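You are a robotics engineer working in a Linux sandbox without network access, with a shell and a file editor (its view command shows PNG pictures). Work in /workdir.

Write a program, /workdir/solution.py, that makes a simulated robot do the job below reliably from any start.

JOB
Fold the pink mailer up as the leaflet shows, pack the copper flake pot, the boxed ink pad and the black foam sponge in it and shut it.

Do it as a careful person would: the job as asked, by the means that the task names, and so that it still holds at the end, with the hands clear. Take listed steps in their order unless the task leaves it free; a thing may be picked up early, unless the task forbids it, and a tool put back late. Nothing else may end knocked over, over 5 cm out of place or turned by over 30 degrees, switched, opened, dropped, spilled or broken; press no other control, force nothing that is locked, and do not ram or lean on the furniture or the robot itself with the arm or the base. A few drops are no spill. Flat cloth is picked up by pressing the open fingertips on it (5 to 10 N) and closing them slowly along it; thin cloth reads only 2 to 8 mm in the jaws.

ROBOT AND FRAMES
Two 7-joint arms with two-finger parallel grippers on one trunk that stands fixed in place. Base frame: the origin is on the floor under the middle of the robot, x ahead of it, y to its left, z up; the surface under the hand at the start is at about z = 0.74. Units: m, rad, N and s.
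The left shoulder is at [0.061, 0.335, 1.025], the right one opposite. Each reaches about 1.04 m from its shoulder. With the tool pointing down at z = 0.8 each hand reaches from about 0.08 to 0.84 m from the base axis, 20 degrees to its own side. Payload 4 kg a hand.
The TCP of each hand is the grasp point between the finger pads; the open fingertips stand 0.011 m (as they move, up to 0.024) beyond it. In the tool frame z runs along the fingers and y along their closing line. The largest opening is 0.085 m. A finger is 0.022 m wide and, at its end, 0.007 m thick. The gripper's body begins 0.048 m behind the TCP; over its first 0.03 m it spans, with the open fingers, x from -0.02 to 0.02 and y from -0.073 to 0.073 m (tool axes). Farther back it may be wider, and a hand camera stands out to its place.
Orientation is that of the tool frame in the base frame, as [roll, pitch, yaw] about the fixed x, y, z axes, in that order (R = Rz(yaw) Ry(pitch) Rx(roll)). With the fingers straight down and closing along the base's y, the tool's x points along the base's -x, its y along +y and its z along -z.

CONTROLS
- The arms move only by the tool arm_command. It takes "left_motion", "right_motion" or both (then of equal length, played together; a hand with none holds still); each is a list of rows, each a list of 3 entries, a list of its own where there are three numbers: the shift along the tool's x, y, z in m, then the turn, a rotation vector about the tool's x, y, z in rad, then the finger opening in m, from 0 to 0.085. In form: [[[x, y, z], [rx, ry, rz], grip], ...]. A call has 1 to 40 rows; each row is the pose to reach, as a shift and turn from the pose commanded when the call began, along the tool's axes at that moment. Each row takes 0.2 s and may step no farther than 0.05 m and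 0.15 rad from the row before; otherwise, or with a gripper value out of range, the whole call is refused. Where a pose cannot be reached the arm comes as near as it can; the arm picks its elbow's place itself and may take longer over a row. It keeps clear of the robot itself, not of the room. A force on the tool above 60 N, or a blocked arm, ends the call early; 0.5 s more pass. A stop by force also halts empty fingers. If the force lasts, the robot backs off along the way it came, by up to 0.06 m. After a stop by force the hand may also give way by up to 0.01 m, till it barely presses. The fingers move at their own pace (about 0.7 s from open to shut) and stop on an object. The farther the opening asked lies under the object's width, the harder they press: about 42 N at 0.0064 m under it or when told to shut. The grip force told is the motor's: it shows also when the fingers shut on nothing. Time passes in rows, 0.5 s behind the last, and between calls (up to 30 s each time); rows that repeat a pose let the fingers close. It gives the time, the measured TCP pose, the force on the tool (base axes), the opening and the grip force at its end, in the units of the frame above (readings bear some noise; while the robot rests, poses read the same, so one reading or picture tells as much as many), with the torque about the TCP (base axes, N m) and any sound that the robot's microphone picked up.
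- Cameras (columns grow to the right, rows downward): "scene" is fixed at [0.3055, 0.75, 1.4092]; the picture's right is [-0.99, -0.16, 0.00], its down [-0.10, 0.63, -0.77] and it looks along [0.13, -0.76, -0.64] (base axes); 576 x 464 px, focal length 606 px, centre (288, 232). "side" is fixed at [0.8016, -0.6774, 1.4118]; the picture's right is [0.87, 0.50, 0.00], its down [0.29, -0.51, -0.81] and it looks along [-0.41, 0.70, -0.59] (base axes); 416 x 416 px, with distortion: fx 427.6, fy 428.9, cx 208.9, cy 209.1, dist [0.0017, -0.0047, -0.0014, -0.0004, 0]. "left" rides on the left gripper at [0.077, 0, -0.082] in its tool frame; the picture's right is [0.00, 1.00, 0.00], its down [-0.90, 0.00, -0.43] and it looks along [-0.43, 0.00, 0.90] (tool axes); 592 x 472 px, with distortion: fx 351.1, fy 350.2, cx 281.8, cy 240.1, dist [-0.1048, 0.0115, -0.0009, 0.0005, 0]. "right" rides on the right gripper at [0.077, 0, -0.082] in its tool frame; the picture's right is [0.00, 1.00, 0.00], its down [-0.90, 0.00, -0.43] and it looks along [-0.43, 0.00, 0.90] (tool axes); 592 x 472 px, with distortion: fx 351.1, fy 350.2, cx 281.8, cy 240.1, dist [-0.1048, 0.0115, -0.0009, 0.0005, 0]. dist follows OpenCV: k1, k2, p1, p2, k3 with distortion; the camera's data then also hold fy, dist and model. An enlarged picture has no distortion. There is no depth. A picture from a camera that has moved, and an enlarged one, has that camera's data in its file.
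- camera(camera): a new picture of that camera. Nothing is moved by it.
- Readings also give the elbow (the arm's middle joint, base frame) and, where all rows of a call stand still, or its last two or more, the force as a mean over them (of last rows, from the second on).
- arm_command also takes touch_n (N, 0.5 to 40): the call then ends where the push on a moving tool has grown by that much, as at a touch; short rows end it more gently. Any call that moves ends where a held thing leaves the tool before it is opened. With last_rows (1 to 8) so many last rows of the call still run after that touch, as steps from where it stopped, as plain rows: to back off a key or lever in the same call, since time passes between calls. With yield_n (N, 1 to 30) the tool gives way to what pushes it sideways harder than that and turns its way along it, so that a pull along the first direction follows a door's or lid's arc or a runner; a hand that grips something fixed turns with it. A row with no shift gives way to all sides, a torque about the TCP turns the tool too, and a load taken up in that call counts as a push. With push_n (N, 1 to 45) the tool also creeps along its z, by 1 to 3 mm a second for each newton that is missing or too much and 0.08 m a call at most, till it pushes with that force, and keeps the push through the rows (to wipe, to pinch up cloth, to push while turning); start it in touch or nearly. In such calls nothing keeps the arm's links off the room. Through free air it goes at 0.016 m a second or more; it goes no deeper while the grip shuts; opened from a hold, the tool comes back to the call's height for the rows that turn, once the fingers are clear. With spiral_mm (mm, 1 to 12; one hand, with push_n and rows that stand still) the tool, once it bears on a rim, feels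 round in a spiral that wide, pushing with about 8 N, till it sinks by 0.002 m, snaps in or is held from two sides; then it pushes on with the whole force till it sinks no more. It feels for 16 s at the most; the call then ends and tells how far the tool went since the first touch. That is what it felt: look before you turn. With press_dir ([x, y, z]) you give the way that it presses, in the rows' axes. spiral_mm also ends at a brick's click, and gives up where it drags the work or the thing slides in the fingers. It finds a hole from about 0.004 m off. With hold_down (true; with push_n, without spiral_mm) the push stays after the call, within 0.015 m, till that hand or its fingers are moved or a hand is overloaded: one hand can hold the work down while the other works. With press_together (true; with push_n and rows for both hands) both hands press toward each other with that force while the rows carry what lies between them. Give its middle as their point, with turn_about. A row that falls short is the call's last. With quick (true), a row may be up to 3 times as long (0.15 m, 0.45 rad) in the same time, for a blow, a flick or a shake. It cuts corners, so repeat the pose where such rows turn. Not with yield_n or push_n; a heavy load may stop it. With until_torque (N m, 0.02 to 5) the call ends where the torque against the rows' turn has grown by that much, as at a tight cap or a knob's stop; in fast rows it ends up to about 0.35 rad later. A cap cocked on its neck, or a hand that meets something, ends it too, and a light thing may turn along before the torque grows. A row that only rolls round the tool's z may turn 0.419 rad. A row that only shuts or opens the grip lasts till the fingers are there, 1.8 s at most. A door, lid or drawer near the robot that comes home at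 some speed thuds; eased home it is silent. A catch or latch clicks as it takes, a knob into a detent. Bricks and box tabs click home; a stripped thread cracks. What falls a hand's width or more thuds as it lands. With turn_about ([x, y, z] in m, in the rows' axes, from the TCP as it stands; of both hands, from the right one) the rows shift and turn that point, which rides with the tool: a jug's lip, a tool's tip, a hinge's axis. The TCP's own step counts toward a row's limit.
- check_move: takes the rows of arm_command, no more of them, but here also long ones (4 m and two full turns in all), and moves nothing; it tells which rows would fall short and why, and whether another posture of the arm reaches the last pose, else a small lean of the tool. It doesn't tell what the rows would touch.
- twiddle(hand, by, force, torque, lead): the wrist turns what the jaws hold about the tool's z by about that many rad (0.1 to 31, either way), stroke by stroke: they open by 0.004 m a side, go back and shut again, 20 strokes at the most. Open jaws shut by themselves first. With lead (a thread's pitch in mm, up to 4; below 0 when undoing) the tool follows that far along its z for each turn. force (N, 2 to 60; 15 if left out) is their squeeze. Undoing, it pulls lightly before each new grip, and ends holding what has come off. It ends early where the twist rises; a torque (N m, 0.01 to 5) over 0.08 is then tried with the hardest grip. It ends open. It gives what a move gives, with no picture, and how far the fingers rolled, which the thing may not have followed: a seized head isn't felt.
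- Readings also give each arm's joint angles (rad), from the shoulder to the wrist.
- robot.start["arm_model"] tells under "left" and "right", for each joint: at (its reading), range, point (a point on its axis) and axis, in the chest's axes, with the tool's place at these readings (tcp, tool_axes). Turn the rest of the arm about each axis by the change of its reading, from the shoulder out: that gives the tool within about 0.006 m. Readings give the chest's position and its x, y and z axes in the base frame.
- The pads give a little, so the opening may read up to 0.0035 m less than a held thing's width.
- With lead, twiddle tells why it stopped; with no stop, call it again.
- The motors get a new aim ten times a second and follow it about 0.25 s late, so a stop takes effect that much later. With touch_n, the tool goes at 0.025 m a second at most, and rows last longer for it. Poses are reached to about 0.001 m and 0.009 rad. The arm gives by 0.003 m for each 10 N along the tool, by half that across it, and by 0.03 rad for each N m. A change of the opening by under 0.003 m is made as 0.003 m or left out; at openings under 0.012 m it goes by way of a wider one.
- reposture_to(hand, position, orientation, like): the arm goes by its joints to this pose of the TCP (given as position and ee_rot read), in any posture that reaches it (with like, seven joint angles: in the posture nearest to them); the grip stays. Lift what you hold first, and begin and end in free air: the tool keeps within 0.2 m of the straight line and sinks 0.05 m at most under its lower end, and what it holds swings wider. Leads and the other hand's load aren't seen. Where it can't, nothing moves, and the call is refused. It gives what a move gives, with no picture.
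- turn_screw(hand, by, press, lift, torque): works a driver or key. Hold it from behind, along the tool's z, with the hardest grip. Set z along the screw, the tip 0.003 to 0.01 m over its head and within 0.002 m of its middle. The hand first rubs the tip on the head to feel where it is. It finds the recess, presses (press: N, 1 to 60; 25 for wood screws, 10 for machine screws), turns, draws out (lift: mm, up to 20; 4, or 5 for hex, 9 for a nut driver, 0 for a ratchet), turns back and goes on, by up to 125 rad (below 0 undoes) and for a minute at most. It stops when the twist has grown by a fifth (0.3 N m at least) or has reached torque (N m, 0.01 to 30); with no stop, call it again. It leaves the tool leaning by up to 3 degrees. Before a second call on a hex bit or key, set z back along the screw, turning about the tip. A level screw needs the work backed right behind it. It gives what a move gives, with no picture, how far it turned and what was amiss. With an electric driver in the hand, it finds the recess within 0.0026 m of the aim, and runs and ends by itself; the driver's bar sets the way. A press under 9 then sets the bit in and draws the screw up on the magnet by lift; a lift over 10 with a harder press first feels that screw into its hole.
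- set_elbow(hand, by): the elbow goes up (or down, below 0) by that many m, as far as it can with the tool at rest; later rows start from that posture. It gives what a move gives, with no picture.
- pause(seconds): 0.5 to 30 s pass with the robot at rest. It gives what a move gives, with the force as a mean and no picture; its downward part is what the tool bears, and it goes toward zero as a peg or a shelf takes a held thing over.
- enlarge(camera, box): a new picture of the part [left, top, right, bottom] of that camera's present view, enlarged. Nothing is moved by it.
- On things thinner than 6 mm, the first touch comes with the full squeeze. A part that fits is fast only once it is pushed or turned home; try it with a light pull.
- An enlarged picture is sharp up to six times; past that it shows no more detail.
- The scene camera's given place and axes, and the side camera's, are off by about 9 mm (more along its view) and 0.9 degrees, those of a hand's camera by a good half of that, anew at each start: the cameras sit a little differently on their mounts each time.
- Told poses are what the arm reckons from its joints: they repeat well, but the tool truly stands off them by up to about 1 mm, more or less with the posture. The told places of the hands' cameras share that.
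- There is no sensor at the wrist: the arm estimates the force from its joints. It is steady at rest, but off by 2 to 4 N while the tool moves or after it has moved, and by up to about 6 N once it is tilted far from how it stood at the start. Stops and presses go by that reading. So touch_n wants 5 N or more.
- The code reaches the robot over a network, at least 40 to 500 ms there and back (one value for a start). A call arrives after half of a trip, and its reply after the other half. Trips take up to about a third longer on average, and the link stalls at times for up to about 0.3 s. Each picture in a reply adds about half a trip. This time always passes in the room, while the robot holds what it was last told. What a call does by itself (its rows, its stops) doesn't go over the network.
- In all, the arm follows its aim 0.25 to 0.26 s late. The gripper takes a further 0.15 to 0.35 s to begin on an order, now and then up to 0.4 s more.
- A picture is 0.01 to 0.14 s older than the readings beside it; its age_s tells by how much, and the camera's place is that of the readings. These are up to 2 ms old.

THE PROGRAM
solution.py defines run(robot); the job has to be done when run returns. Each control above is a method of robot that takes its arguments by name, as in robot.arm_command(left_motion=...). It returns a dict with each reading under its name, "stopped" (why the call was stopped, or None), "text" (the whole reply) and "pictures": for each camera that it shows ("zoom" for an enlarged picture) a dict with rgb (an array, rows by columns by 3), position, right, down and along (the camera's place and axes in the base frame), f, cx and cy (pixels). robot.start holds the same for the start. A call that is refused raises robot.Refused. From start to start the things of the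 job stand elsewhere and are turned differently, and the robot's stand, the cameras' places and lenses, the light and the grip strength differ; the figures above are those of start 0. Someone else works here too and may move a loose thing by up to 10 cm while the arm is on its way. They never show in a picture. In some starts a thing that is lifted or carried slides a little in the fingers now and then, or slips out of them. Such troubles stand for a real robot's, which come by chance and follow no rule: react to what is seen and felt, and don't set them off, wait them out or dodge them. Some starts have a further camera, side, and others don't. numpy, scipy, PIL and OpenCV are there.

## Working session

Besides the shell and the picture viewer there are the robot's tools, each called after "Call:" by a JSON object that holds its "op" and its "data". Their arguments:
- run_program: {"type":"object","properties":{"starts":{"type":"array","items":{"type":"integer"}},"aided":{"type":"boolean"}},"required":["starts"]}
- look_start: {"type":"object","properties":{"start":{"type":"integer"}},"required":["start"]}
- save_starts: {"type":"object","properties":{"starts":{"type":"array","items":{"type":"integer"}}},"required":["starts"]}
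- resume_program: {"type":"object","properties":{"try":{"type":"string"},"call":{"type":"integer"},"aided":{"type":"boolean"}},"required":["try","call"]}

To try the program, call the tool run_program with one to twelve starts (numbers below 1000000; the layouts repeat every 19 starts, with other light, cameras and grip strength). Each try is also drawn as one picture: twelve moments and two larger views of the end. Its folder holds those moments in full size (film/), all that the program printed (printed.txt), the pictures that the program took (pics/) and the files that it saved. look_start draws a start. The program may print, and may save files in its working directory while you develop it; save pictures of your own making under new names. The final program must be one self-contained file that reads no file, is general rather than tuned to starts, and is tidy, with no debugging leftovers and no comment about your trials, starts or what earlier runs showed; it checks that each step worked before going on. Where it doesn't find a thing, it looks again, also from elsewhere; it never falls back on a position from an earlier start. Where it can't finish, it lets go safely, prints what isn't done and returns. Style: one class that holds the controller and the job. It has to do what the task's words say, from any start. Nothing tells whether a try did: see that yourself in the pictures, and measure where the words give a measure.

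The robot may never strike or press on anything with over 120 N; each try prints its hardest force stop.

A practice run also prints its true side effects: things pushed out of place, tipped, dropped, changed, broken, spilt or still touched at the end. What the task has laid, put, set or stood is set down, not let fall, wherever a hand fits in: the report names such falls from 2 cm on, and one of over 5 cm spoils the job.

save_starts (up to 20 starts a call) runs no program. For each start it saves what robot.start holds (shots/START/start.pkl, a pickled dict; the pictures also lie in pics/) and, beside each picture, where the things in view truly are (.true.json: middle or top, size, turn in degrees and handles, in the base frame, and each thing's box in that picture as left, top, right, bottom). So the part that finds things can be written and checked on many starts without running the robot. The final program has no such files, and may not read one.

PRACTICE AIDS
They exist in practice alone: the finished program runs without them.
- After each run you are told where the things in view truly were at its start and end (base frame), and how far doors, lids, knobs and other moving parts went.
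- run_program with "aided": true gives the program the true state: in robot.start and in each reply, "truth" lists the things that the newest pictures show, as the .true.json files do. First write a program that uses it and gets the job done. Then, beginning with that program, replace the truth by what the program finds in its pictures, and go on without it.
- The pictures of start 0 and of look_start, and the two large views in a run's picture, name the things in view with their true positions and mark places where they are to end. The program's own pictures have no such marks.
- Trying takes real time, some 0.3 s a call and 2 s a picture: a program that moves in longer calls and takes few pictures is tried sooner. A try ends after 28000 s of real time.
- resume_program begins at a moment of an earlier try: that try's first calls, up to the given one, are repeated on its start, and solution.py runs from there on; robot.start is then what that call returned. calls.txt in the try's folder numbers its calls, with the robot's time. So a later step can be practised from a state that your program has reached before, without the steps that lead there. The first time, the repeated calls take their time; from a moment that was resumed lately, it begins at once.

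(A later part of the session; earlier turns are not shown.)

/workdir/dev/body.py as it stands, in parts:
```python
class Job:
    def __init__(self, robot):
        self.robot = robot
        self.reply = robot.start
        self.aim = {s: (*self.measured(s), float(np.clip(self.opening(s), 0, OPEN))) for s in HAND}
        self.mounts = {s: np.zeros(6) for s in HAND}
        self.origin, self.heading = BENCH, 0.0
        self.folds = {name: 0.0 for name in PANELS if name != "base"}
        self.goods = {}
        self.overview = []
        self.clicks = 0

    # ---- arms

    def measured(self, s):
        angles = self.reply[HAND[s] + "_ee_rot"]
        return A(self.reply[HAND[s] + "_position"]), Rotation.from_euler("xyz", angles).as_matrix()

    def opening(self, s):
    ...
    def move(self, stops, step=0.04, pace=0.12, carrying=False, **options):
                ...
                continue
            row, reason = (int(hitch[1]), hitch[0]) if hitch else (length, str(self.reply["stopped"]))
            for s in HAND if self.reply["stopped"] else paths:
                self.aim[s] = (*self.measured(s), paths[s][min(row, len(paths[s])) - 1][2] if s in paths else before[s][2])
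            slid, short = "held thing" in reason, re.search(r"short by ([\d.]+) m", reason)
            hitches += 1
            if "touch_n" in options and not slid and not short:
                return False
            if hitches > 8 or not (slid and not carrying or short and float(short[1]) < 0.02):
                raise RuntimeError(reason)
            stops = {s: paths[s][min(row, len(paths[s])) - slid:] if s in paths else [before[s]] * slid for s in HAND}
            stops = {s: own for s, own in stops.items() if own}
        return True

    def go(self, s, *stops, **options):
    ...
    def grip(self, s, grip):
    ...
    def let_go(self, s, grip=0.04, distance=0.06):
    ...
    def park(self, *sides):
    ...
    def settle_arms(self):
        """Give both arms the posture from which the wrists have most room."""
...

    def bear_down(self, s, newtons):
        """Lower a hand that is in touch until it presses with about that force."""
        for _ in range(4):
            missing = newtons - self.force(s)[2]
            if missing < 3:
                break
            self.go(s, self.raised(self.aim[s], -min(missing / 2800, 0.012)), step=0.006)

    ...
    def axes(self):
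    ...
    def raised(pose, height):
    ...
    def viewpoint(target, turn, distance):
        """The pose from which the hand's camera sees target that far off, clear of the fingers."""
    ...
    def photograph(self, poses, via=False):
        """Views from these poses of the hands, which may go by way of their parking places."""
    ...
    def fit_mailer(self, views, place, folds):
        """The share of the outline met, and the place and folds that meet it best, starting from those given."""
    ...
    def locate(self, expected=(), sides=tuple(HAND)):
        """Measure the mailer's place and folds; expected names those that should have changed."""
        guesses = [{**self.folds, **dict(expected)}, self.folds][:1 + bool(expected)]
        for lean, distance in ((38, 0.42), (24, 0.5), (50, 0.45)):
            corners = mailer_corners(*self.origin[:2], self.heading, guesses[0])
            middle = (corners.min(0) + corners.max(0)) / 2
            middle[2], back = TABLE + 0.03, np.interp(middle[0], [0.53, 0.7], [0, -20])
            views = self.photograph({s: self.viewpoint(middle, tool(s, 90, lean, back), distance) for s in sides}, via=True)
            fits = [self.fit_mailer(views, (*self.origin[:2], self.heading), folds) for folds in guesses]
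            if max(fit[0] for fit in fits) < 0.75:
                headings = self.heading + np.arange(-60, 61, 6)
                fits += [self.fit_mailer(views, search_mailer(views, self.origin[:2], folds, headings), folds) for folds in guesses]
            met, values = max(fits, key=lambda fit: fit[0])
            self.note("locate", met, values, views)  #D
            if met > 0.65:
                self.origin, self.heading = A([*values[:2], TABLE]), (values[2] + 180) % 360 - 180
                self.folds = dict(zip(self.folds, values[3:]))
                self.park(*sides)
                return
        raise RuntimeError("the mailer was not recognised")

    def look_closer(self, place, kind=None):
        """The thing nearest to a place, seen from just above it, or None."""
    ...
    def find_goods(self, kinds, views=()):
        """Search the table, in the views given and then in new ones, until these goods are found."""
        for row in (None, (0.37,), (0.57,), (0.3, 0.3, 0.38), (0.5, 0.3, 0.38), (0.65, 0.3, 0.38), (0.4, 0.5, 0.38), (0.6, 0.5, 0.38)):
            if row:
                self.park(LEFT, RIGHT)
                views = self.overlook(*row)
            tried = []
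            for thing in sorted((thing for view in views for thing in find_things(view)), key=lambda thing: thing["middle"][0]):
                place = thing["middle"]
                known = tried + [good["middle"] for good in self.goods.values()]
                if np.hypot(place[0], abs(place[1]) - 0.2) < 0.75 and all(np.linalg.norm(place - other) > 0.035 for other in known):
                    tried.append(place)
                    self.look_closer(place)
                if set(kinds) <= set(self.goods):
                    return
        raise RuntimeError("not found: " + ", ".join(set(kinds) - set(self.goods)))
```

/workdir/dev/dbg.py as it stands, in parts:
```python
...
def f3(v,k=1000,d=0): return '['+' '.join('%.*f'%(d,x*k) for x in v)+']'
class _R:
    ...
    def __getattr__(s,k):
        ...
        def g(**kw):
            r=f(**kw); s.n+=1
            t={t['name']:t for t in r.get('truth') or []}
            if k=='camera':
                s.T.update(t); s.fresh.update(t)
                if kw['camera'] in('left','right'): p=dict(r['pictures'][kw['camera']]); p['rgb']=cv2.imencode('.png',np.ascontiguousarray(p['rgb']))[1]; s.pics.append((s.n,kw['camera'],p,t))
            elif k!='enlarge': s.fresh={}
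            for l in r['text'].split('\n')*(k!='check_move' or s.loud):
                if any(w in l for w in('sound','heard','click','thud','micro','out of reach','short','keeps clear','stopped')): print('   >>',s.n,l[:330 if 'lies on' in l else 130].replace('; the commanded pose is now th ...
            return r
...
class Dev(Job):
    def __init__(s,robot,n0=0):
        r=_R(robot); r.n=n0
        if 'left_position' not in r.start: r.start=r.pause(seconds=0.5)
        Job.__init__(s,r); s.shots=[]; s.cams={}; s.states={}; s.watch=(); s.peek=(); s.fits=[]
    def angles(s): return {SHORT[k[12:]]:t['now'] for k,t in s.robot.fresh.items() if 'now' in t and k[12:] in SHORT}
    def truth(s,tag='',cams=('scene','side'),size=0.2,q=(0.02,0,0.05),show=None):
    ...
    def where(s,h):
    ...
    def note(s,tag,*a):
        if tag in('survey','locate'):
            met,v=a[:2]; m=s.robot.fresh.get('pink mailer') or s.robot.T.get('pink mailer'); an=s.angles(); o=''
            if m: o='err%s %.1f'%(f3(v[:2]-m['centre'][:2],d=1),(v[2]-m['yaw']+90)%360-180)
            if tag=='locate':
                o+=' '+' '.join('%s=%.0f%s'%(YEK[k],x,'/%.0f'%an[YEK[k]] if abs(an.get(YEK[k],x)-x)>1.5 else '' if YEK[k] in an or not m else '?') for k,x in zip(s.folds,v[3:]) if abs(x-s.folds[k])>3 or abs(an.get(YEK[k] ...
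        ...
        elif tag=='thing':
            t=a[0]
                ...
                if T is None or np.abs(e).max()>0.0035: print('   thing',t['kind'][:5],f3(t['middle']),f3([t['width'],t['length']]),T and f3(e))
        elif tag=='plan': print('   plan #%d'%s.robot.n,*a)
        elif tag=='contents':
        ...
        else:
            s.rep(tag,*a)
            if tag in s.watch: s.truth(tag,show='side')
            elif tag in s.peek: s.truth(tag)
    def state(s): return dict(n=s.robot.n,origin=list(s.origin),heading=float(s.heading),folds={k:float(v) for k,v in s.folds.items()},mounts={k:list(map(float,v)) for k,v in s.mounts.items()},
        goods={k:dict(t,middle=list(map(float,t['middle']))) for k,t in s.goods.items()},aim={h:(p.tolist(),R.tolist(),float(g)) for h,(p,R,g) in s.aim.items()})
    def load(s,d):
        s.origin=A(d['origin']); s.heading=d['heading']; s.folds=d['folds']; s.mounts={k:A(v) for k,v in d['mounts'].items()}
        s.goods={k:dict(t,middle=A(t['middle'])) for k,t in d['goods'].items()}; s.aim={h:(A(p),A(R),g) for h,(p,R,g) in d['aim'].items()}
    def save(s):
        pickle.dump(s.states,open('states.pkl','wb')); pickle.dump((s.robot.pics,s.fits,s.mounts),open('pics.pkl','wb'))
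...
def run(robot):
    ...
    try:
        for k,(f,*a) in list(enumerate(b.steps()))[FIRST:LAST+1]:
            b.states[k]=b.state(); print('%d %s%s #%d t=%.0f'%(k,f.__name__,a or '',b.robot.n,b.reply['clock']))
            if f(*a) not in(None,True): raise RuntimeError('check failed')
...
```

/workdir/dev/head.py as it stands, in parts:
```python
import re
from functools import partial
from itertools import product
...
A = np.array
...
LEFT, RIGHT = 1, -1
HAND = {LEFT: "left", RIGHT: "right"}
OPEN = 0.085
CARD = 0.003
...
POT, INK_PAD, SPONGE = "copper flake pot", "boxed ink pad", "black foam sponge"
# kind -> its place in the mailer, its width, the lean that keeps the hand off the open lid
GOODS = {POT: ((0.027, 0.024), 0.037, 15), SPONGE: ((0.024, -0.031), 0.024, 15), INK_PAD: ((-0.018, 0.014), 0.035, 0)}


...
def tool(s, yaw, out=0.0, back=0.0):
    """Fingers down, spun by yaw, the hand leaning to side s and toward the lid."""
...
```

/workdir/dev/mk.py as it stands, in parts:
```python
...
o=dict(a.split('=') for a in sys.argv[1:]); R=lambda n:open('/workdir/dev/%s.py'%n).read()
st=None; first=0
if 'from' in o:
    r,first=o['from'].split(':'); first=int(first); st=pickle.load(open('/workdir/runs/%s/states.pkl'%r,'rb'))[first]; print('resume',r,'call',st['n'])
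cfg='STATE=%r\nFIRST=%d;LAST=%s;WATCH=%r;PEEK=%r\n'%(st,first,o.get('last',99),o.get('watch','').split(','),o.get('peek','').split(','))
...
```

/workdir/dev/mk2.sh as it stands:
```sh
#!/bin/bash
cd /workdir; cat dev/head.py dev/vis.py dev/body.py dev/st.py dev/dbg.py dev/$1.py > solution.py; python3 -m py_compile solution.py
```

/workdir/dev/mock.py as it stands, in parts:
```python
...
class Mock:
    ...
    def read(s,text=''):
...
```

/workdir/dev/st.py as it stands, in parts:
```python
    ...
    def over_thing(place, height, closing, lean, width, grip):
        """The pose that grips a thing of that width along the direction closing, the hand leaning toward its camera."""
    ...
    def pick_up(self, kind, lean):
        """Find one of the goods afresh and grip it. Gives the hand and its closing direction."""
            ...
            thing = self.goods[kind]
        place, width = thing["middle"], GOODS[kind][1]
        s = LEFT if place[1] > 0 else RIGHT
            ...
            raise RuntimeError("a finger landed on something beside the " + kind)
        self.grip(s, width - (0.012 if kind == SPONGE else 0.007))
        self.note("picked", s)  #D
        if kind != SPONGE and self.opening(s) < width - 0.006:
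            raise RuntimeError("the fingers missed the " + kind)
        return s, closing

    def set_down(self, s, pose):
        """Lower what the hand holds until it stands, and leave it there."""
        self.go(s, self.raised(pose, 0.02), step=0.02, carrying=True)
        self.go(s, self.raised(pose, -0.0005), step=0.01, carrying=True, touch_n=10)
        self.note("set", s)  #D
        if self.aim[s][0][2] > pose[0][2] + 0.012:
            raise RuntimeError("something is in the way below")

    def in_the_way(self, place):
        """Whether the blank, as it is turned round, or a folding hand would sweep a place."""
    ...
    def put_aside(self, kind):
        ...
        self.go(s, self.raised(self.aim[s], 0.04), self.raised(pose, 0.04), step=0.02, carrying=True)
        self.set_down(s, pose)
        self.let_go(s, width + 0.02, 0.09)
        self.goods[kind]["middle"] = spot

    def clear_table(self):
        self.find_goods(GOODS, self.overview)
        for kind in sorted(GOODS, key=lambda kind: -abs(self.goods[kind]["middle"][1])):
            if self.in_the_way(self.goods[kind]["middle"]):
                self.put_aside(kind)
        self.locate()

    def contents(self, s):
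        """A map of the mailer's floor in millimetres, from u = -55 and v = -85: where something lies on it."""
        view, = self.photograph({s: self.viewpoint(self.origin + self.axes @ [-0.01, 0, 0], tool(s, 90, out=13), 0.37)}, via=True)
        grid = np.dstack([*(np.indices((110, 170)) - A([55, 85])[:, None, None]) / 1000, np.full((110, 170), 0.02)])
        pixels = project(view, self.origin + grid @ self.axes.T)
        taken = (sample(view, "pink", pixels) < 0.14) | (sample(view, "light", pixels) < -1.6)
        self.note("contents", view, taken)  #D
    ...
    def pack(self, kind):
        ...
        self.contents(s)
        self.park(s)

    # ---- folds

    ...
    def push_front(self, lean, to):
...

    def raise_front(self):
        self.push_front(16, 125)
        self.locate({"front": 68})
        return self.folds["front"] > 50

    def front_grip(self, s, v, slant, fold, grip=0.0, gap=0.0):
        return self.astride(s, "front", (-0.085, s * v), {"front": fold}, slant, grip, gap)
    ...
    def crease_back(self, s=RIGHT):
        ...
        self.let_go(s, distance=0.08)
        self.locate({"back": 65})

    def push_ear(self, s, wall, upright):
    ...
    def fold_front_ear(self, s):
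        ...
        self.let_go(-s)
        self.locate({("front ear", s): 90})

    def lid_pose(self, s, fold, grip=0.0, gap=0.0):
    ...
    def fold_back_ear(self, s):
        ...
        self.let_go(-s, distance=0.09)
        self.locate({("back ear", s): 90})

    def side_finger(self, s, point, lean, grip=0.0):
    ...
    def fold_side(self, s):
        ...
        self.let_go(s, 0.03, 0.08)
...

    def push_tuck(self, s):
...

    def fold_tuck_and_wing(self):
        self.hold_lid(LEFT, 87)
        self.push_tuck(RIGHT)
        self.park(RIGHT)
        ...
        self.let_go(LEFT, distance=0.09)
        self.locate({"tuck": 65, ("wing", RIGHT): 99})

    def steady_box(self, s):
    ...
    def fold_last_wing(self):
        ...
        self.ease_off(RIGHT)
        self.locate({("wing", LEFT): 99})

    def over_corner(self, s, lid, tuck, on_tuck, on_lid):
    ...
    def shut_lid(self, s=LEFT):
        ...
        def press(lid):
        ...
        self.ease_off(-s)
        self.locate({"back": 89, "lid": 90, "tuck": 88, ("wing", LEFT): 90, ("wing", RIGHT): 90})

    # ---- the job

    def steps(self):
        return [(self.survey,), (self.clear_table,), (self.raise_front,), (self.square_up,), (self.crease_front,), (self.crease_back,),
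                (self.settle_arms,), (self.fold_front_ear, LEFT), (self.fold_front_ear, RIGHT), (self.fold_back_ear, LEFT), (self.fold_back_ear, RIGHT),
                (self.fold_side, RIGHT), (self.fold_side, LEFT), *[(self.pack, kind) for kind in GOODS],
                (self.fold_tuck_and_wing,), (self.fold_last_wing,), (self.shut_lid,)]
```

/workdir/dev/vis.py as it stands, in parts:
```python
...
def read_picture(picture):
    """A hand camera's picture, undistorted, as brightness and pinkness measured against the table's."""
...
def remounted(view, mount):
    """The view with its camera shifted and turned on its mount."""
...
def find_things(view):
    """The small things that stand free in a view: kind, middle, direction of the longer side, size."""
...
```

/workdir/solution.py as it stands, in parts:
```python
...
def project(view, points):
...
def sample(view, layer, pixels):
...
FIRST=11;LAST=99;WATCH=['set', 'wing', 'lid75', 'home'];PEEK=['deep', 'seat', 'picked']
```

Call:
{"op": "resume_program", "data": {"try": "048_start8", "call": 188, "aided": true}}

```text
start 8: the program ran to its end; ended at 695 s after 107 calls; force stops 0; side effects: order pad is still touched; picture: runs/054_start8/film.png
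truly, at the start (base frame, m): pink mailer middle [0.376, 0.015, 0.741], turned -89.0 degrees; copper flake pot middle [0.301, 0.36, 0.756], turned 168.0 degrees; pink mailer inside top [0.38, 0.015, 0.743], turned -89.0 degrees; boxed ink pad middle [0.312, -0.302, 0.751], turned -135.0 degrees; black foam sponge middle [0.442, -0.252, 0.749]; pink mailer right inner wall middle [0.381, -0.179, 0.741], turned to 0.0 degrees (shut 90.0, open 0.0); pink mailer right back ear middle [0.466, -0.098, 0.741], turned to 0.0 degrees (shut 90.0, open 0.0); pink mailer right wall top middle [0.38, -0.145, 0.741], turned to 0.0 degrees (shut 90.0, open 0.0); pink mailer right lid wing middle [0.554, -0.086, 0.741], turned to 0.0 degrees (shut 90.0, open 0.0); pink mailer right outer wall middle [0.379, -0.11, 0.741], turned to -0.0 degrees (shut 90.0, open 0.0); pink mailer left back ear middle [0.46, 0.132, 0.741], turned to 0.0 degrees (shut 90.0, open 0.0); pink mailer left wall top middle [0.372, 0.175, 0.741], turned to 0.0 degrees (shut 90.0, open 0.0); pink mailer left outer wall middle [0.373, 0.14, 0.741], turned to -0.0 degrees (shut 90.0, open 0.0); pink mailer left inner wall middle [0.371, 0.209, 0.741], turned to 0.0 degrees (shut 90.0, open 0.0); pink mailer right front ear middle [0.292, -0.102, 0.741], turned to -0.0 degrees (shut 90.0, open 0.0); pink mailer left lid wing middle [0.548, 0.125, 0.741], turned to 0.0 degrees (shut 90.0, open 0.0)
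truly, at the end (base frame, m): pink mailer middle [0.496, 0.0, 0.741], turned -91.0 degrees; copper flake pot middle [0.524, 0.025, 0.759], turned 1.0 degrees; pink mailer inside top [0.5, 0.0, 0.743], turned -91.0 degrees; boxed ink pad middle [0.293, -0.445, 0.751], turned -133.0 degrees; black foam sponge middle [0.52, -0.031, 0.752]; pink mailer left lid wing middle [0.552, 0.105, 0.86], turned to -0.2 degrees (shut 90.0, open 0.0); pink mailer right outer wall middle [0.495, -0.093, 0.773], turned to 89.6 degrees (shut 90.0, open 0.0); pink mailer left wall top middle [0.497, 0.091, 0.805], turned to 88.9 degrees (shut 90.0, open 0.0); pink mailer right wall top middle [0.495, -0.09, 0.805], turned to 89.7 degrees (shut 90.0, open 0.0); pink mailer right inner wall middle [0.495, -0.086, 0.774], turned to 89.7 degrees (shut 90.0, open 0.0); pink mailer left outer wall middle [0.497, 0.094, 0.773], turned to 89.6 degrees (shut 90.0, open 0.0); pink mailer right back ear middle [0.526, -0.09, 0.771], turned to 89.5 degrees (shut 90.0, open 0.0); pink mailer left inner wall middle [0.497, 0.087, 0.774], turned to 90.5 degrees (shut 90.0, open 0.0); pink mailer right lid wing middle [0.55, -0.106, 0.86], turned to -1.5 degrees (shut 90.0, open 0.0); pink mailer tuck flap middle [0.549, 0.0, 0.942], turned to 0.0 degrees (shut 90.0, open 0.0); pink mailer lid middle [0.551, 0.0, 0.859], turned to 0.5 degrees (shut 90.0, open 0.0)
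truly, parts that move: pink mailer right inner wall turns from 90 (shut) to 0 (open) degrees: 0 at the start, 0 to 110.7 on the way, 89.7 at the end; pink mailer right back ear turns from 90 (shut) to 0 (open) degrees: 0 at the start, 0 to 108.7 on the way, 89.5 at the end; pink mailer right wall top turns from 90 (shut) to 0 (open) degrees: 0 at the start, 0 to 90.9 on the way, 89.7 at the end; pink mailer right lid wing turns from 90 (shut) to 0 (open) degrees: 0 at the start, -1.7 to 2.1 on the way, -1.5 at the end; pink mailer right outer wall turns from 90 (shut) to 0 (open) degrees: -0 at the start, -0 to 92.8 on the way, 89.6 at the end; pink mailer left back ear turns from 90 (shut) to 0 (open) degrees: 0 at the start, 0 to 90.1 on the way, 89.5 at the end; pink mailer left wall top turns from 90 (shut) to 0 (open) degrees: 0 at the start, 0 to 98.2 on the way, 88.9 at the end; pink mailer left outer wall turns from 90 (shut) to 0 (open) degrees: -0 at the start, -0 to 90.4 on the way, 89.6 at the end
139] e[1 1 0] F[-1 1 3] g2.9 r[-12 -87 72] e[-0 -1 0] F[0 -1 3] g57.6
   side180 #198 l[59 72 145] e[-0 -0 1] F[0 2 4] g2.9 r[-12 -81 37] e[0 0 2] F[-1 1 3] g27.1
   deep #199 r[14 -91 20] e[-1 -0 -1] F[-4 -0 -1] g9.6
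  #201 deep B=87 F=82 Rbe=90 Rfe=90 Ri=111 Ro=90 Rt=69 lid=4 ('[3 -1 2]', 1, 0)
   seat #202 r[16 -90 14] e[1 0 19] F[-11 -4 36] g10.1
  #204 seat B=88 F=83 Rbe=90 Rfe=90 Ri=97 Ro=90 Rt=83 lid=2 ('[3 -1 1]', 1, 0)
   seat #211 r[16 -89 13] e[1 1 18] F[-6 -3 33] g9.6
  #213 seat B=88 F=90 Lbe=89 Lfe=90 Rbe=90 Rfe=90 Ri=90 Ro=90 Rt=90 ('[5 0 2]', 0, 0)
   locate #219 met 0.94 at[493 -1] -0 err[-0.5 0.2] -0.0 F=93? B=88? Lbe=94/89 Rfe=94/90 Ro=90 Rt=88/90 Ri=92/90
12 fold_side[1] #220 t=538
   side88 #228 l[-13 87 73] e[-0 1 1] F[-1 2 6] g58.3 r[99 -75 139] e[1 -3 1] F[-1 -3 2] g3.1
   side180 #230 l[-12 80 36] e[0 -1 2] F[1 -1 4] g28.1 r[58 -72 145] e[-1 0 -0] F[-0 2 -0] g2.9
   deep #231 l[15 90 23] e[-0 -0 2] F[0 1 8] g9.6
  #233 deep F=90 Lbe=90 Lfe=90 Li=110 Lo=90 Lt=71 Rt=90 Rw=-2 ('[7 0 2]', -2, 0)
   >> 234 heard: click, click
   seat #234 l[17 89 14] e[2 -1 18] F[-6 7 37] g9.6
  #236 seat F=90 Lbe=90 Lfe=90 Li=92 Lo=90 Lt=89 Rt=90 Rw=-2 ('[7 0 2]', -2, 0)
   locate #244 met 0.98 at[497 1] -1 err[0.7 0.6] 0.4 Lfe=94/90 Lo=90 Lt=88 Li=92
13 pack['copper flake pot'] #245 t=598
   picked #253 l[-202 458 6] e[0 0 -1] F[1 -0 0] g36.7
  #255 picked Lbe=90 Lfe=90 Li=90 Lo=90 Lt=89 Ri=90 Ro=90 Rt=90 ('[-1 -1 1]', 0, 0)
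   set #258 l[27 24 9] e[0 0 -0] F[2 -2 1] g36.7
  #261 set B=91 F=90 Lbe=90 Lfe=90 Li=90 Lo=90 Lt=89 Ri=90 Ro=90 Rt=90 ('[-1 -1 1]', 0, 0)
   contents 1530 ('coppe', '[27 25 19]') ('boxed', '[-172 -402 11]') ('black', '[-52 -442 9]')
14 pack['black foam sponge'] #266 t=642
   picked #272 r[-52 -442 8] e[0 -1 1] F[-3 1 1] g9.6
  #274 picked F=90 Li=90 Lo=90 Lt=89 Ri=90 Ro=90 Rt=90 ('[-1 -1 1]', 0, 0)
   set #277 r[24 -31 10] e[-0 -0 1] F[-2 1 2] g9.6
  #280 set B=91 F=90 Li=90 Lo=90 Lt=89 Ri=90 Ro=90 Rt=90 ('[-1 -1 1]', 0, 0)
   contents 2859 ('coppe', '[27 25 19]') ('boxed', '[-172 -402 11]') ('black', '[24 -31 12]')
15 pack['boxed ink pad'] #285 t=682
   >> 290 stopped in row 4 (right hand): the force on the tool changed by as much as was asked; the commanded pose now lies on the row's line, as far along as the tool got
ABORT a finger landed on something beside the boxed ink pad
  #293 abort Lbe=90 Li=90 Lo=90 Lt=89 Ri=90 Ro=90 Rt=90 ('[-1 -1 1]', 0, 0)
  #295 abort Lbe=90 Li=90 Lo=90 Lt=89 Ri=90 Ro=90 Rt=90 ('[-1 -1 1]', 0, 0)
```

View /workdir/runs/054_start8/sheet0.jpg

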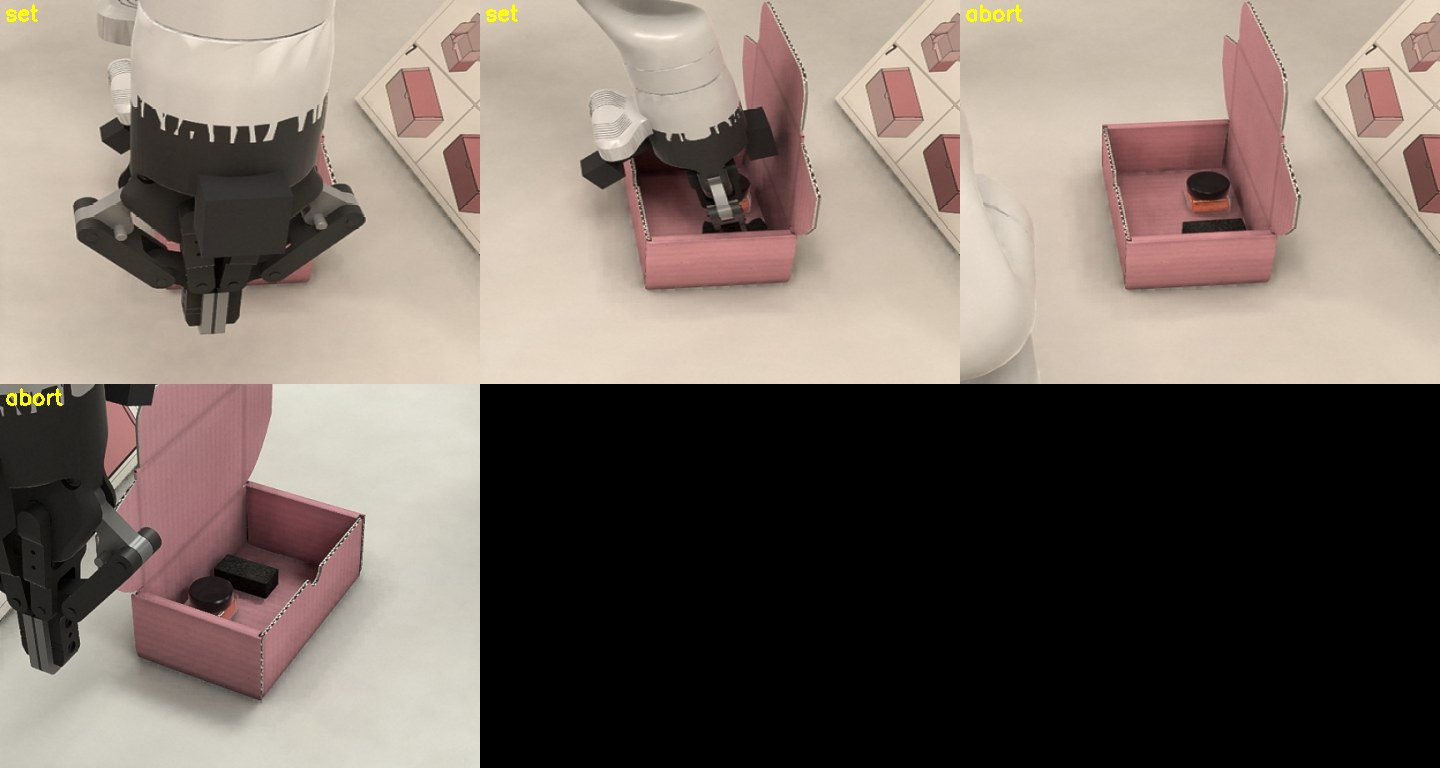

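```bash
cd /workdir && python3 - <<'E'
import sys,pickle; sys.path[:0]=['/workdir','/workdir/dev']
import numpy as np, solution as S, cv2
pics,fits,mounts=pickle.load(open('runs/054_start8/pics.pkl','rb'))
ims=[]
for n,cam,p,t in pics[-5:]:
    p=dict(p); p['rgb']=cv2.imdecode(p['rgb'],1); ims.append(cv2.resize(p['rgb'][:,:,::-1],None,fx=.66,fy=.66))
    v=S.remounted(S.read_picture(p),mounts[1 if cam=='left' else -1]); print(n,cam,[(x['kind'][:5],x['middle'].round(3),round(x['angle'])) for x in S.find_things(v)],[(k[:5],np.round(x['centre'],3),x.get('yaw')) for k,x in t.items() if k in S.GOODS])
cv2.imwrite('tmp/p.jpg',np.hstack(ims))
E
tail -14 runs/054_start8/calls.txt
```

```text
247 left [('coppe', array([0.299, 0.46 ]), 76)] [('coppe', array([0.3  , 0.459, 0.756]), 168.0), ('boxed', array([ 0.32 , -0.4  ,  0.751]), -135.0), ('black', array([ 0.44 , -0.441,  0.749]), None)]
265 left [] [('coppe', array([0.524, 0.025, 0.759]), 1.0), ('boxed', array([ 0.32 , -0.4  ,  0.751]), -135.0), ('black', array([ 0.44 , -0.441,  0.749]), None)]
268 right [('black', array([ 0.44, -0.44]), 96), ('boxed', array([ 0.325, -0.399]), 45)] [('coppe', array([0.524, 0.025, 0.759]), 1.0), ('boxed', array([ 0.32 , -0.4  ,  0.751]), -135.0), ('black', array([ 0.44 , -0.441,  0.749]), None)]
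284 right [('black', array([ 0.52 , -0.031]), 0)] [('coppe', array([0.524, 0.025, 0.759]), 1.0), ('boxed', array([ 0.32 , -0.4  ,  0.751]), -135.0), ('black', array([ 0.52 , -0.031,  0.752]), None)]
287 right [('boxed', array([ 0.321, -0.399]), 45)] [('coppe', array([0.524, 0.025, 0.759]), 1.0), ('boxed', array([ 0.32 , -0.4  ,  0.751]), -135.0), ('black', array([ 0.52 , -0.031,  0.752]), None)]
282 671.7 s arm_command
283 678.4 s arm_command
284 678.8 s camera
285 682.5 s arm_command
286 685.4 s arm_command
287 685.8 s camera
288 686.7 s check_move
289 689.6 s arm_command
290 691.9 s arm_command
291 692.3 s camera
292 692.9 s camera
293 693.5 s enlarge
294 694.1 s camera
295 694.7 s enlarge
```

View /workdir/tmp/p.jpg

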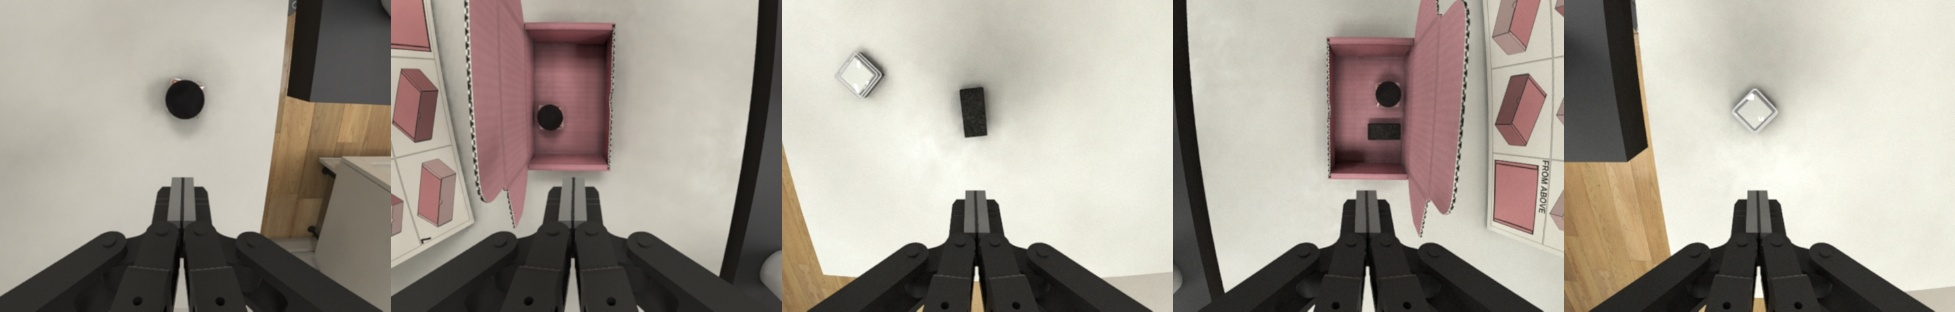

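```bash
cd /workdir
python3 - <<'E'
import re
def rep(a,b):
    global t
    assert t.count(a)==1,a
    t=t.replace(a,b)
p='dev/body.py'; t=open(p).read()
rep('''        self.goods = {}
        self.overview = []
        self.clicks = 0
''','''        self.overview = []
        self.goods = {}  # those on the table, as last seen
        self.picked = None  # the hand that carries one, and the pose it was taken in
        self.packed = set()
        self.floor = np.zeros(FLOOR, np.float32)  # where the mailer's floor is taken
        self.clicks = 0
        self.troubles = (RuntimeError, robot.Refused)
''')
rep('''            if hitches > 8 or not''','''            if slid and carrying:
                self.picked = None
            if hitches > 8 or not''')
rep('''    def bear_down(''','''    def back_off(self):
        """Set down what is carried, let go of the card and clear both hands."""
        if self.picked:
            (s, pose), self.picked = self.picked, None
            with suppress(*self.troubles):
                self.go(s, self.raised(self.aim[s], max(0.0, 0.87 - self.aim[s][0][2])), self.raised(pose, 0.1), step=0.02)
                self.set_down(s, pose, 0.03)
        for s in HAND:
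            with suppress(*self.troubles):
                if self.aim[s][0][2] < 0.98:
                    self.let_go(s, float(np.clip(self.opening(s) + 0.012, 0.025, OPEN)), 0.08)
        for s in HAND:
            with suppress(*self.troubles):
                self.park(s)
        self.settle_arms()

    def bear_down(''')
rep('''        guesses = [{**self.folds, **dict(expected)}, self.folds][:1 + bool(expected)]
''','''        guesses = [{**self.folds, **{name: self.folds[name] + share * (fold - self.folds[name]) for name, fold in dict(expected).items()}}
                   for share in ((1, 0, 0.5) if expected else (1,))]
''')
rep('''            fits = [self.fit_mailer(views, (*self.origin[:2], self.heading), folds) for folds in guesses]
''','''            fits = []
            for folds in guesses:
                if not fits or fits[0][0] < 0.95:
                    fits.append(self.fit_mailer(views, (*self.origin[:2], self.heading), folds))
''')
rep('''for folds in guesses]
            met, values''','''for folds in guesses[:2]]
            met, values''')
rep('''                known = tried + [good["middle"] for good in self.goods.values()]
                if np.hypot(place[0], abs(place[1]) - 0.2) < 0.75 and all(np.linalg.norm(place - other) > 0.035 for other in known):
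''','''                known = tried + [good["middle"] for good in self.goods.values()]
                inside = all(np.abs((place - self.origin[:2]) @ self.axes[:2, :2]) < [0.06, 0.095])
                near = np.hypot(place[0], abs(place[1]) - 0.2) < 0.75
                if near and not inside and all(np.linalg.norm(place - other) > 0.035 for other in known):
''')
open(p,'w').write(t)

p='dev/head.py'; t=open(p).read()
rep('from functools','from contextlib import suppress\nfrom functools')
rep('''# kind -> its place in the mailer, its width, the lean that keeps the hand off the open lid
GOODS = {POT: ((0.027, 0.024), 0.037, 15), SPONGE: ((0.024, -0.031), 0.024, 15), INK_PAD: ((-0.018, 0.014), 0.035, 0)}
''','''# kind -> its place in the mailer, its length and width, the lean that keeps the hand off the open lid
GOODS = {POT: ((0.027, 0.024), 0.037, 0.037, 15),
         SPONGE: ((0.024, -0.031), 0.05, 0.024, 15),
         INK_PAD: ((-0.018, 0.014), 0.035, 0.035, 0)}
FLOOR = (110, 170)  # the mailer's floor, in millimetres
''')
open(p,'w').write(t)

p='dev/st.py'; t=open(p).read()
t=t.replace('GOODS[kind][1]','GOODS[kind][2]')
rep('''        if kind != SPONGE and self.opening(s) < width - 0.006:
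            raise RuntimeError("the fingers missed the " + kind)
''','''        if kind != SPONGE and self.opening(s) < self.aim[s][2] + 0.002:
            raise RuntimeError("the fingers missed the " + kind)
        self.picked = s, self.aim[s]
''')
rep('''width - (0.012 if kind == SPONGE else 0.007)''','''width - (0.012 if kind == SPONGE else 0.009)''')
rep('''    def set_down(self, s, pose):
        """Lower what the hand holds until it stands, and leave it there."""
        self.go(s, self.raised(pose, 0.02), step=0.02, carrying=True)
''','''    def set_down(self, s, pose, leeway):
        """Lower what the hand holds until it stands, at most leeway short of the pose."""
        self.go(s, self.raised(pose, leeway + 0.008), step=0.02, carrying=True)
''')
rep('''        if self.aim[s][0][2] > pose[0][2] + 0.012:
            raise RuntimeError("something is in the way below")
''','''        if self.aim[s][0][2] > pose[0][2] + leeway:
            raise RuntimeError("something is in the way below")
        self.picked = None
''')
rep('''        self.set_down(s, pose)
        self.let_go(s, width + 0.02, 0.09)
        self.goods[kind]["middle"] = spot
''','''        self.set_down(s, pose, 0.015)
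        self.let_go(s, width + 0.02, 0.09)
        del self.goods[kind]
        self.look_closer(spot, kind)
''')
rep('''        self.find_goods(GOODS, self.overview)
        for kind in sorted(GOODS, key=lambda kind: -abs(self.goods[kind]["middle"][1])):
            if self.in_the_way(self.goods[kind]["middle"]):
                self.put_aside(kind)
        self.locate()
''','''        if len(self.goods) < len(GOODS):
            self.find_goods(GOODS, self.overview)
        for kind in sorted(GOODS, key=lambda kind: -abs(self.goods[kind]["middle"][1])):
            if self.in_the_way(self.goods[kind]["middle"]):
                self.put_aside(kind)

    def table_is_clear(self):
        return all(kind in self.goods and not self.in_the_way(self.goods[kind]["middle"]) for kind in GOODS)
''')
a=t.index('    def contents'); b=t.index('    # ---- folds')
t=t[:a]+'''    def is_packed(self, kind):
        """Look into the mailer: the floor shows whether one more thing lies on it."""
        view, = self.photograph({LEFT: self.viewpoint(self.origin + self.axes @ [-0.01, 0, 0], tool(LEFT, 90, out=13), 0.37)})
        grid = np.dstack([*(np.indices(FLOOR) - A(FLOOR)[:, None, None] / 2) / 1000, np.full(FLOOR, 0.02)])
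        pixels = project(view, self.origin + grid @ self.axes.T)
        taken = (sample(view, "pink", pixels) < 0.14) & (sample(view, "clear", pixels) > 0.99)
        floor = cv2.morphologyEx(taken.astype(np.float32), cv2.MORPH_OPEN, np.ones((7, 7)))
        self.note("contents", view, floor)  #D
        self.park(LEFT)
        if floor.sum() > self.floor.sum() + 450:
            self.packed.add(kind)
        self.floor = floor
        return kind in self.packed

    def slot(self, kind):
        """The thing's own place in the mailer or, if that is taken, the freest one that the hand fits into."""
        own, length, width, lean = GOODS[kind]
        crowd = cv2.blur(self.floor, (int(1000 * width) + 16, int(1000 * length)))
        u, v = (np.indices(FLOOR) - A(FLOOR)[:, None, None] / 2) / 1000
        fits = (u > length / 2 - 0.046) & (u < (0.049 - length / 2 if lean else -0.01)) & (np.abs(v) < 0.046 - width / 2)
        best = np.argmin(np.where(fits, np.maximum(crowd - 0.03, 0) + np.hypot(u - own[0], v - own[1]), np.inf))
        return A([u.flat[best], v.flat[best], 0.0]), crowd.flat[best] > 0.03

    def pack(self, kind):
        *_, width, lean = GOODS[kind]
        spot, crowded = self.slot(kind)
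        s, _ = self.pick_up(kind, lean)
        pose = self.over_thing((self.origin + self.axes @ spot)[:2], CARD, self.heading + 90, lean, width, self.aim[s][2])
        above = self.raised(pose, 0.085)
        beside = above[0] + self.axes @ [-0.02, s * 0.16, 0], *above[1:]
        self.go(s, self.raised(self.aim[s], 0.06), beside, above, step=0.03, carrying=True)
        self.set_down(s, pose, 0.035 if crowded else 0.015)
        if crowded and self.opening(s) > self.aim[s][2] + 0.002:
            self.packed.add(kind)
        self.grip(s, (width if kind == SPONGE else self.opening(s)) + 0.007)
        self.go(s, (*above[:2], self.aim[s][2]), (*beside[:2], self.aim[s][2]), step=0.02)

'''+t[b:]
# steps no longer look by themselves
rep('''    def raise_front(self):
        self.push_front(16, 125)
        self.locate({"front": 68})
        return self.folds["front"] > 50

''','')
rep('''        self.locate()
        return abs(self.heading) < 8 and abs(self.origin[1]) < 0.03

    def crease_front(self):
        self.push_front(30, 170)
        self.locate({"front": 85, ("front ear", LEFT): -36, ("front ear", RIGHT): -36})
        return self.folds["front"] > 77
''','''
    def is_square(self):
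        return abs(self.heading) < 8 and abs(self.origin[1]) < 0.03 and self.origin[0] < 0.5
''')
rep('''        self.locate({"back": 65})
''','''        self.park(s)
        self.settle_arms()
''')
for l in ('        self.locate({("front ear", s): 90})\n','        self.locate({("back ear", s): 90})\n','        self.locate({"tuck": 65, ("wing", RIGHT): 99})\n','        self.locate({("wing", LEFT): 99})\n',
 '        self.locate({"back": 89, "lid": 90, "tuck": 88, ("wing", LEFT): 90, ("wing", RIGHT): 90})\n',
 '        self.locate({"front": 88, "back": 88, ("outer", s): 90, ("top", s): 88, ("inner", s): 92})\n        return self.folds["top", s] + self.folds["inner", s] > 165\n'): rep(l,'')
rep('''    def fold_tuck_and_wing(self):
''','''    def fold_tuck_and_wing(self):
        self.settle_arms()
''')
a=t.index('    def steps')
t=t[:a]+'''    def steps(self):
        """The steps in their order: name, action, the folds it should leave and any further check."""
        yield "clear room round the blank", self.clear_table, {}, self.table_is_clear
        yield "raise the front wall", partial(self.push_front, 16, 125), {"front": 62}
        yield "turn the blank square", self.square_up, {}, self.is_square
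        yield "crease the front wall", partial(self.push_front, 30, 170), {"front": 84, **{("front ear", s): -36 for s in HAND}}
        yield "raise the back wall", self.crease_back, {"back": 60}
        for wall, fold in (("front", self.fold_front_ear), ("back", self.fold_back_ear)):
            for s in HAND:
                yield f"fold the {HAND[s]} {wall} ear", partial(fold, s), {(wall + " ear", s): 90}
        for s in (RIGHT, LEFT):
            rolled = {"front": 89, "back": 88, ("outer", s): 90, ("top", s): 89, ("inner", s): 91}
            yield f"roll the {HAND[s]} side wall", partial(self.fold_side, s), rolled
        for kind in GOODS:
            yield "pack the " + kind, partial(self.pack, kind), {}, partial(self.is_packed, kind)
        yield "fold the tuck flap and the right wing", self.fold_tuck_and_wing, {"tuck": 64, ("wing", RIGHT): 98}
        yield "fold the left wing", self.fold_last_wing, {("wing", LEFT): 98}
        shut = {"back": 89, "lid": 90, "tuck": 89, ("wing", LEFT): 95, ("wing", RIGHT): 95}
        yield "shut the lid", self.shut_lid, shut, lambda: self.folds["back"] + self.folds["lid"] > 175

    def attempt(self, name, action, folds, check=lambda: True):
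        """Do a step, look whether it worked, and do it again if not."""
        for _ in range(4):
            try:
                action()
            except self.troubles as trouble:
                print(f"While trying to {name}: {trouble}")
                self.back_off()
            self.locate(folds)
            if all(self.folds[panel] > fold - 11 for panel, fold in folds.items() if fold > 0) and check():
                return
            self.note("again")  #D
        raise RuntimeError("could not " + name)

    def run(self):
        steps = list(self.steps())
        try:
            self.survey()
            while steps:
                self.note("step", steps[0][0])  #D
                self.attempt(*steps[0])
                del steps[0]
            print("The mailer is folded, packed and shut.")
        except self.troubles as trouble:
            self.note("abort")  #D
            with suppress(*self.troubles):
                self.back_off()
            print(f"Stopped: {trouble}. Not done: " + "; ".join(step[0] for step in steps))
'''
open(p,'w').write(t)

p='dev/dbg.py'; t=open(p).read()
rep("        elif tag=='plan':","""        elif tag=='step': s.k+=1; s.states[s.k]=s.state(); print('%d %s #%d t=%.0f'%(s.k,a[0],s.robot.n,s.reply['clock']))
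        elif tag=='again': s.truth('again',show='scene')
        elif tag=='abort': s.truth('abort',show='side'); s.truth('abort',cams=('scene',),show='scene')
        elif tag=='plan':""")
rep("    def angles(s)","""    def steps(s): return list(Job.steps(s))[max(FIRST,1)-1:LAST]
    def survey(s):
        if not FIRST: Job.survey(s)
    def angles(s)""")
rep("s.fits=[]\n","s.fits=[]; s.k=max(FIRST,1)-1\n")
rep("return dict(n=s.robot.n,","return dict(n=s.robot.n,packed=s.packed.copy(),floor=np.argwhere(s.floor[::5,::5]).tolist(),")
rep("    def load(s,d):\n","    def load(s,d):\n        s.packed=d.get('packed',set())\n        for i,j in d.get('floor',[]): s.floor[5*i:5*i+5,5*j:5*j+5]=1\n")
a=t.index('    try:\n        for k,(f')
t=t[:a]+'''    try: b.run(); b.states[b.k+1]=b.state()
    finally: b.save()
'''
rep("""            s.rep(tag,*a)
""","""            if tag not in QUIET: s.rep(tag,*a)
""")
rep("def f3(","QUIET=('side88','side180','ear','back','picked','set','deep')\ndef f3(")
rep("l[:330 if 'lies on' in l else 130]","l[:130]")
open(p,'w').write(t)
p='dev/mk.py'; t=open(p).read()
rep("r,first=o['from'].split(':'); first=int(first); st=pickle.load(open('/workdir/runs/%s/states.pkl'%r,'rb'))[first]","r,first,*k=o['from'].split(':'); first=int(first); st=pickle.load(open('/workdir/runs/%s/states.pkl'%r,'rb'))[int(k[0]) if k else first]")
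open(p,'w').write(t)
E
python3 dev/mk.py from=048_start8:10:11 watch=wing,lid75,home && python3 - <<'E'
import sys; sys.path[:0]=['/workdir','/workdir/dev']
from mock import *
import solution as S
j=S.Job(Mock(verbose=False))
for k,s in enumerate(j.steps()): print(k+1,s[0])
for k in S.GOODS: print(j.slot(k))
import pickle,cv2
pics,fits,mounts=pickle.load(open('runs/054_start8/pics.pkl','rb'))
j.origin=A([.4965,.0005,.74]); j.heading=-0.6; j.note=lambda *a:None; j.park=lambda *a:None
for i,k,nx in((-4,S.POT,S.SPONGE),(-2,S.SPONGE,S.INK_PAD)):
    n,cam,p,t=pics[i]; p=dict(p,rgb=cv2.imdecode(p['rgb'],1)); v=S.remounted(S.read_picture(p),mounts[1 if cam=='left' else -1]); j.photograph=lambda *a,**k:[v]
    print(j.is_packed(k),j.floor.sum(),j.slot(nx))
E
```

```text
resume 048_start8 call 188
1 clear room round the blank
2 raise the front wall
3 turn the blank square
4 crease the front wall
5 raise the back wall
6 fold the left front ear
7 fold the right front ear
8 fold the left back ear
9 fold the right back ear
10 roll the right side wall
11 roll the left side wall
12 pack the copper flake pot
13 pack the black foam sponge
14 pack the boxed ink pad
15 fold the tuck flap and the right wing
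16 fold the left wing
17 shut the lid
(array([0.027, 0.024, 0.   ]), np.False_)
(array([ 0.023, -0.031,  0.   ]), np.False_)
(array([-0.018,  0.014,  0.   ]), np.False_)
True 729.0 (array([ 0.023, -0.031,  0.   ]), np.False_)
True 1828.0 (array([-0.018,  0.014,  0.   ]), np.False_)
```

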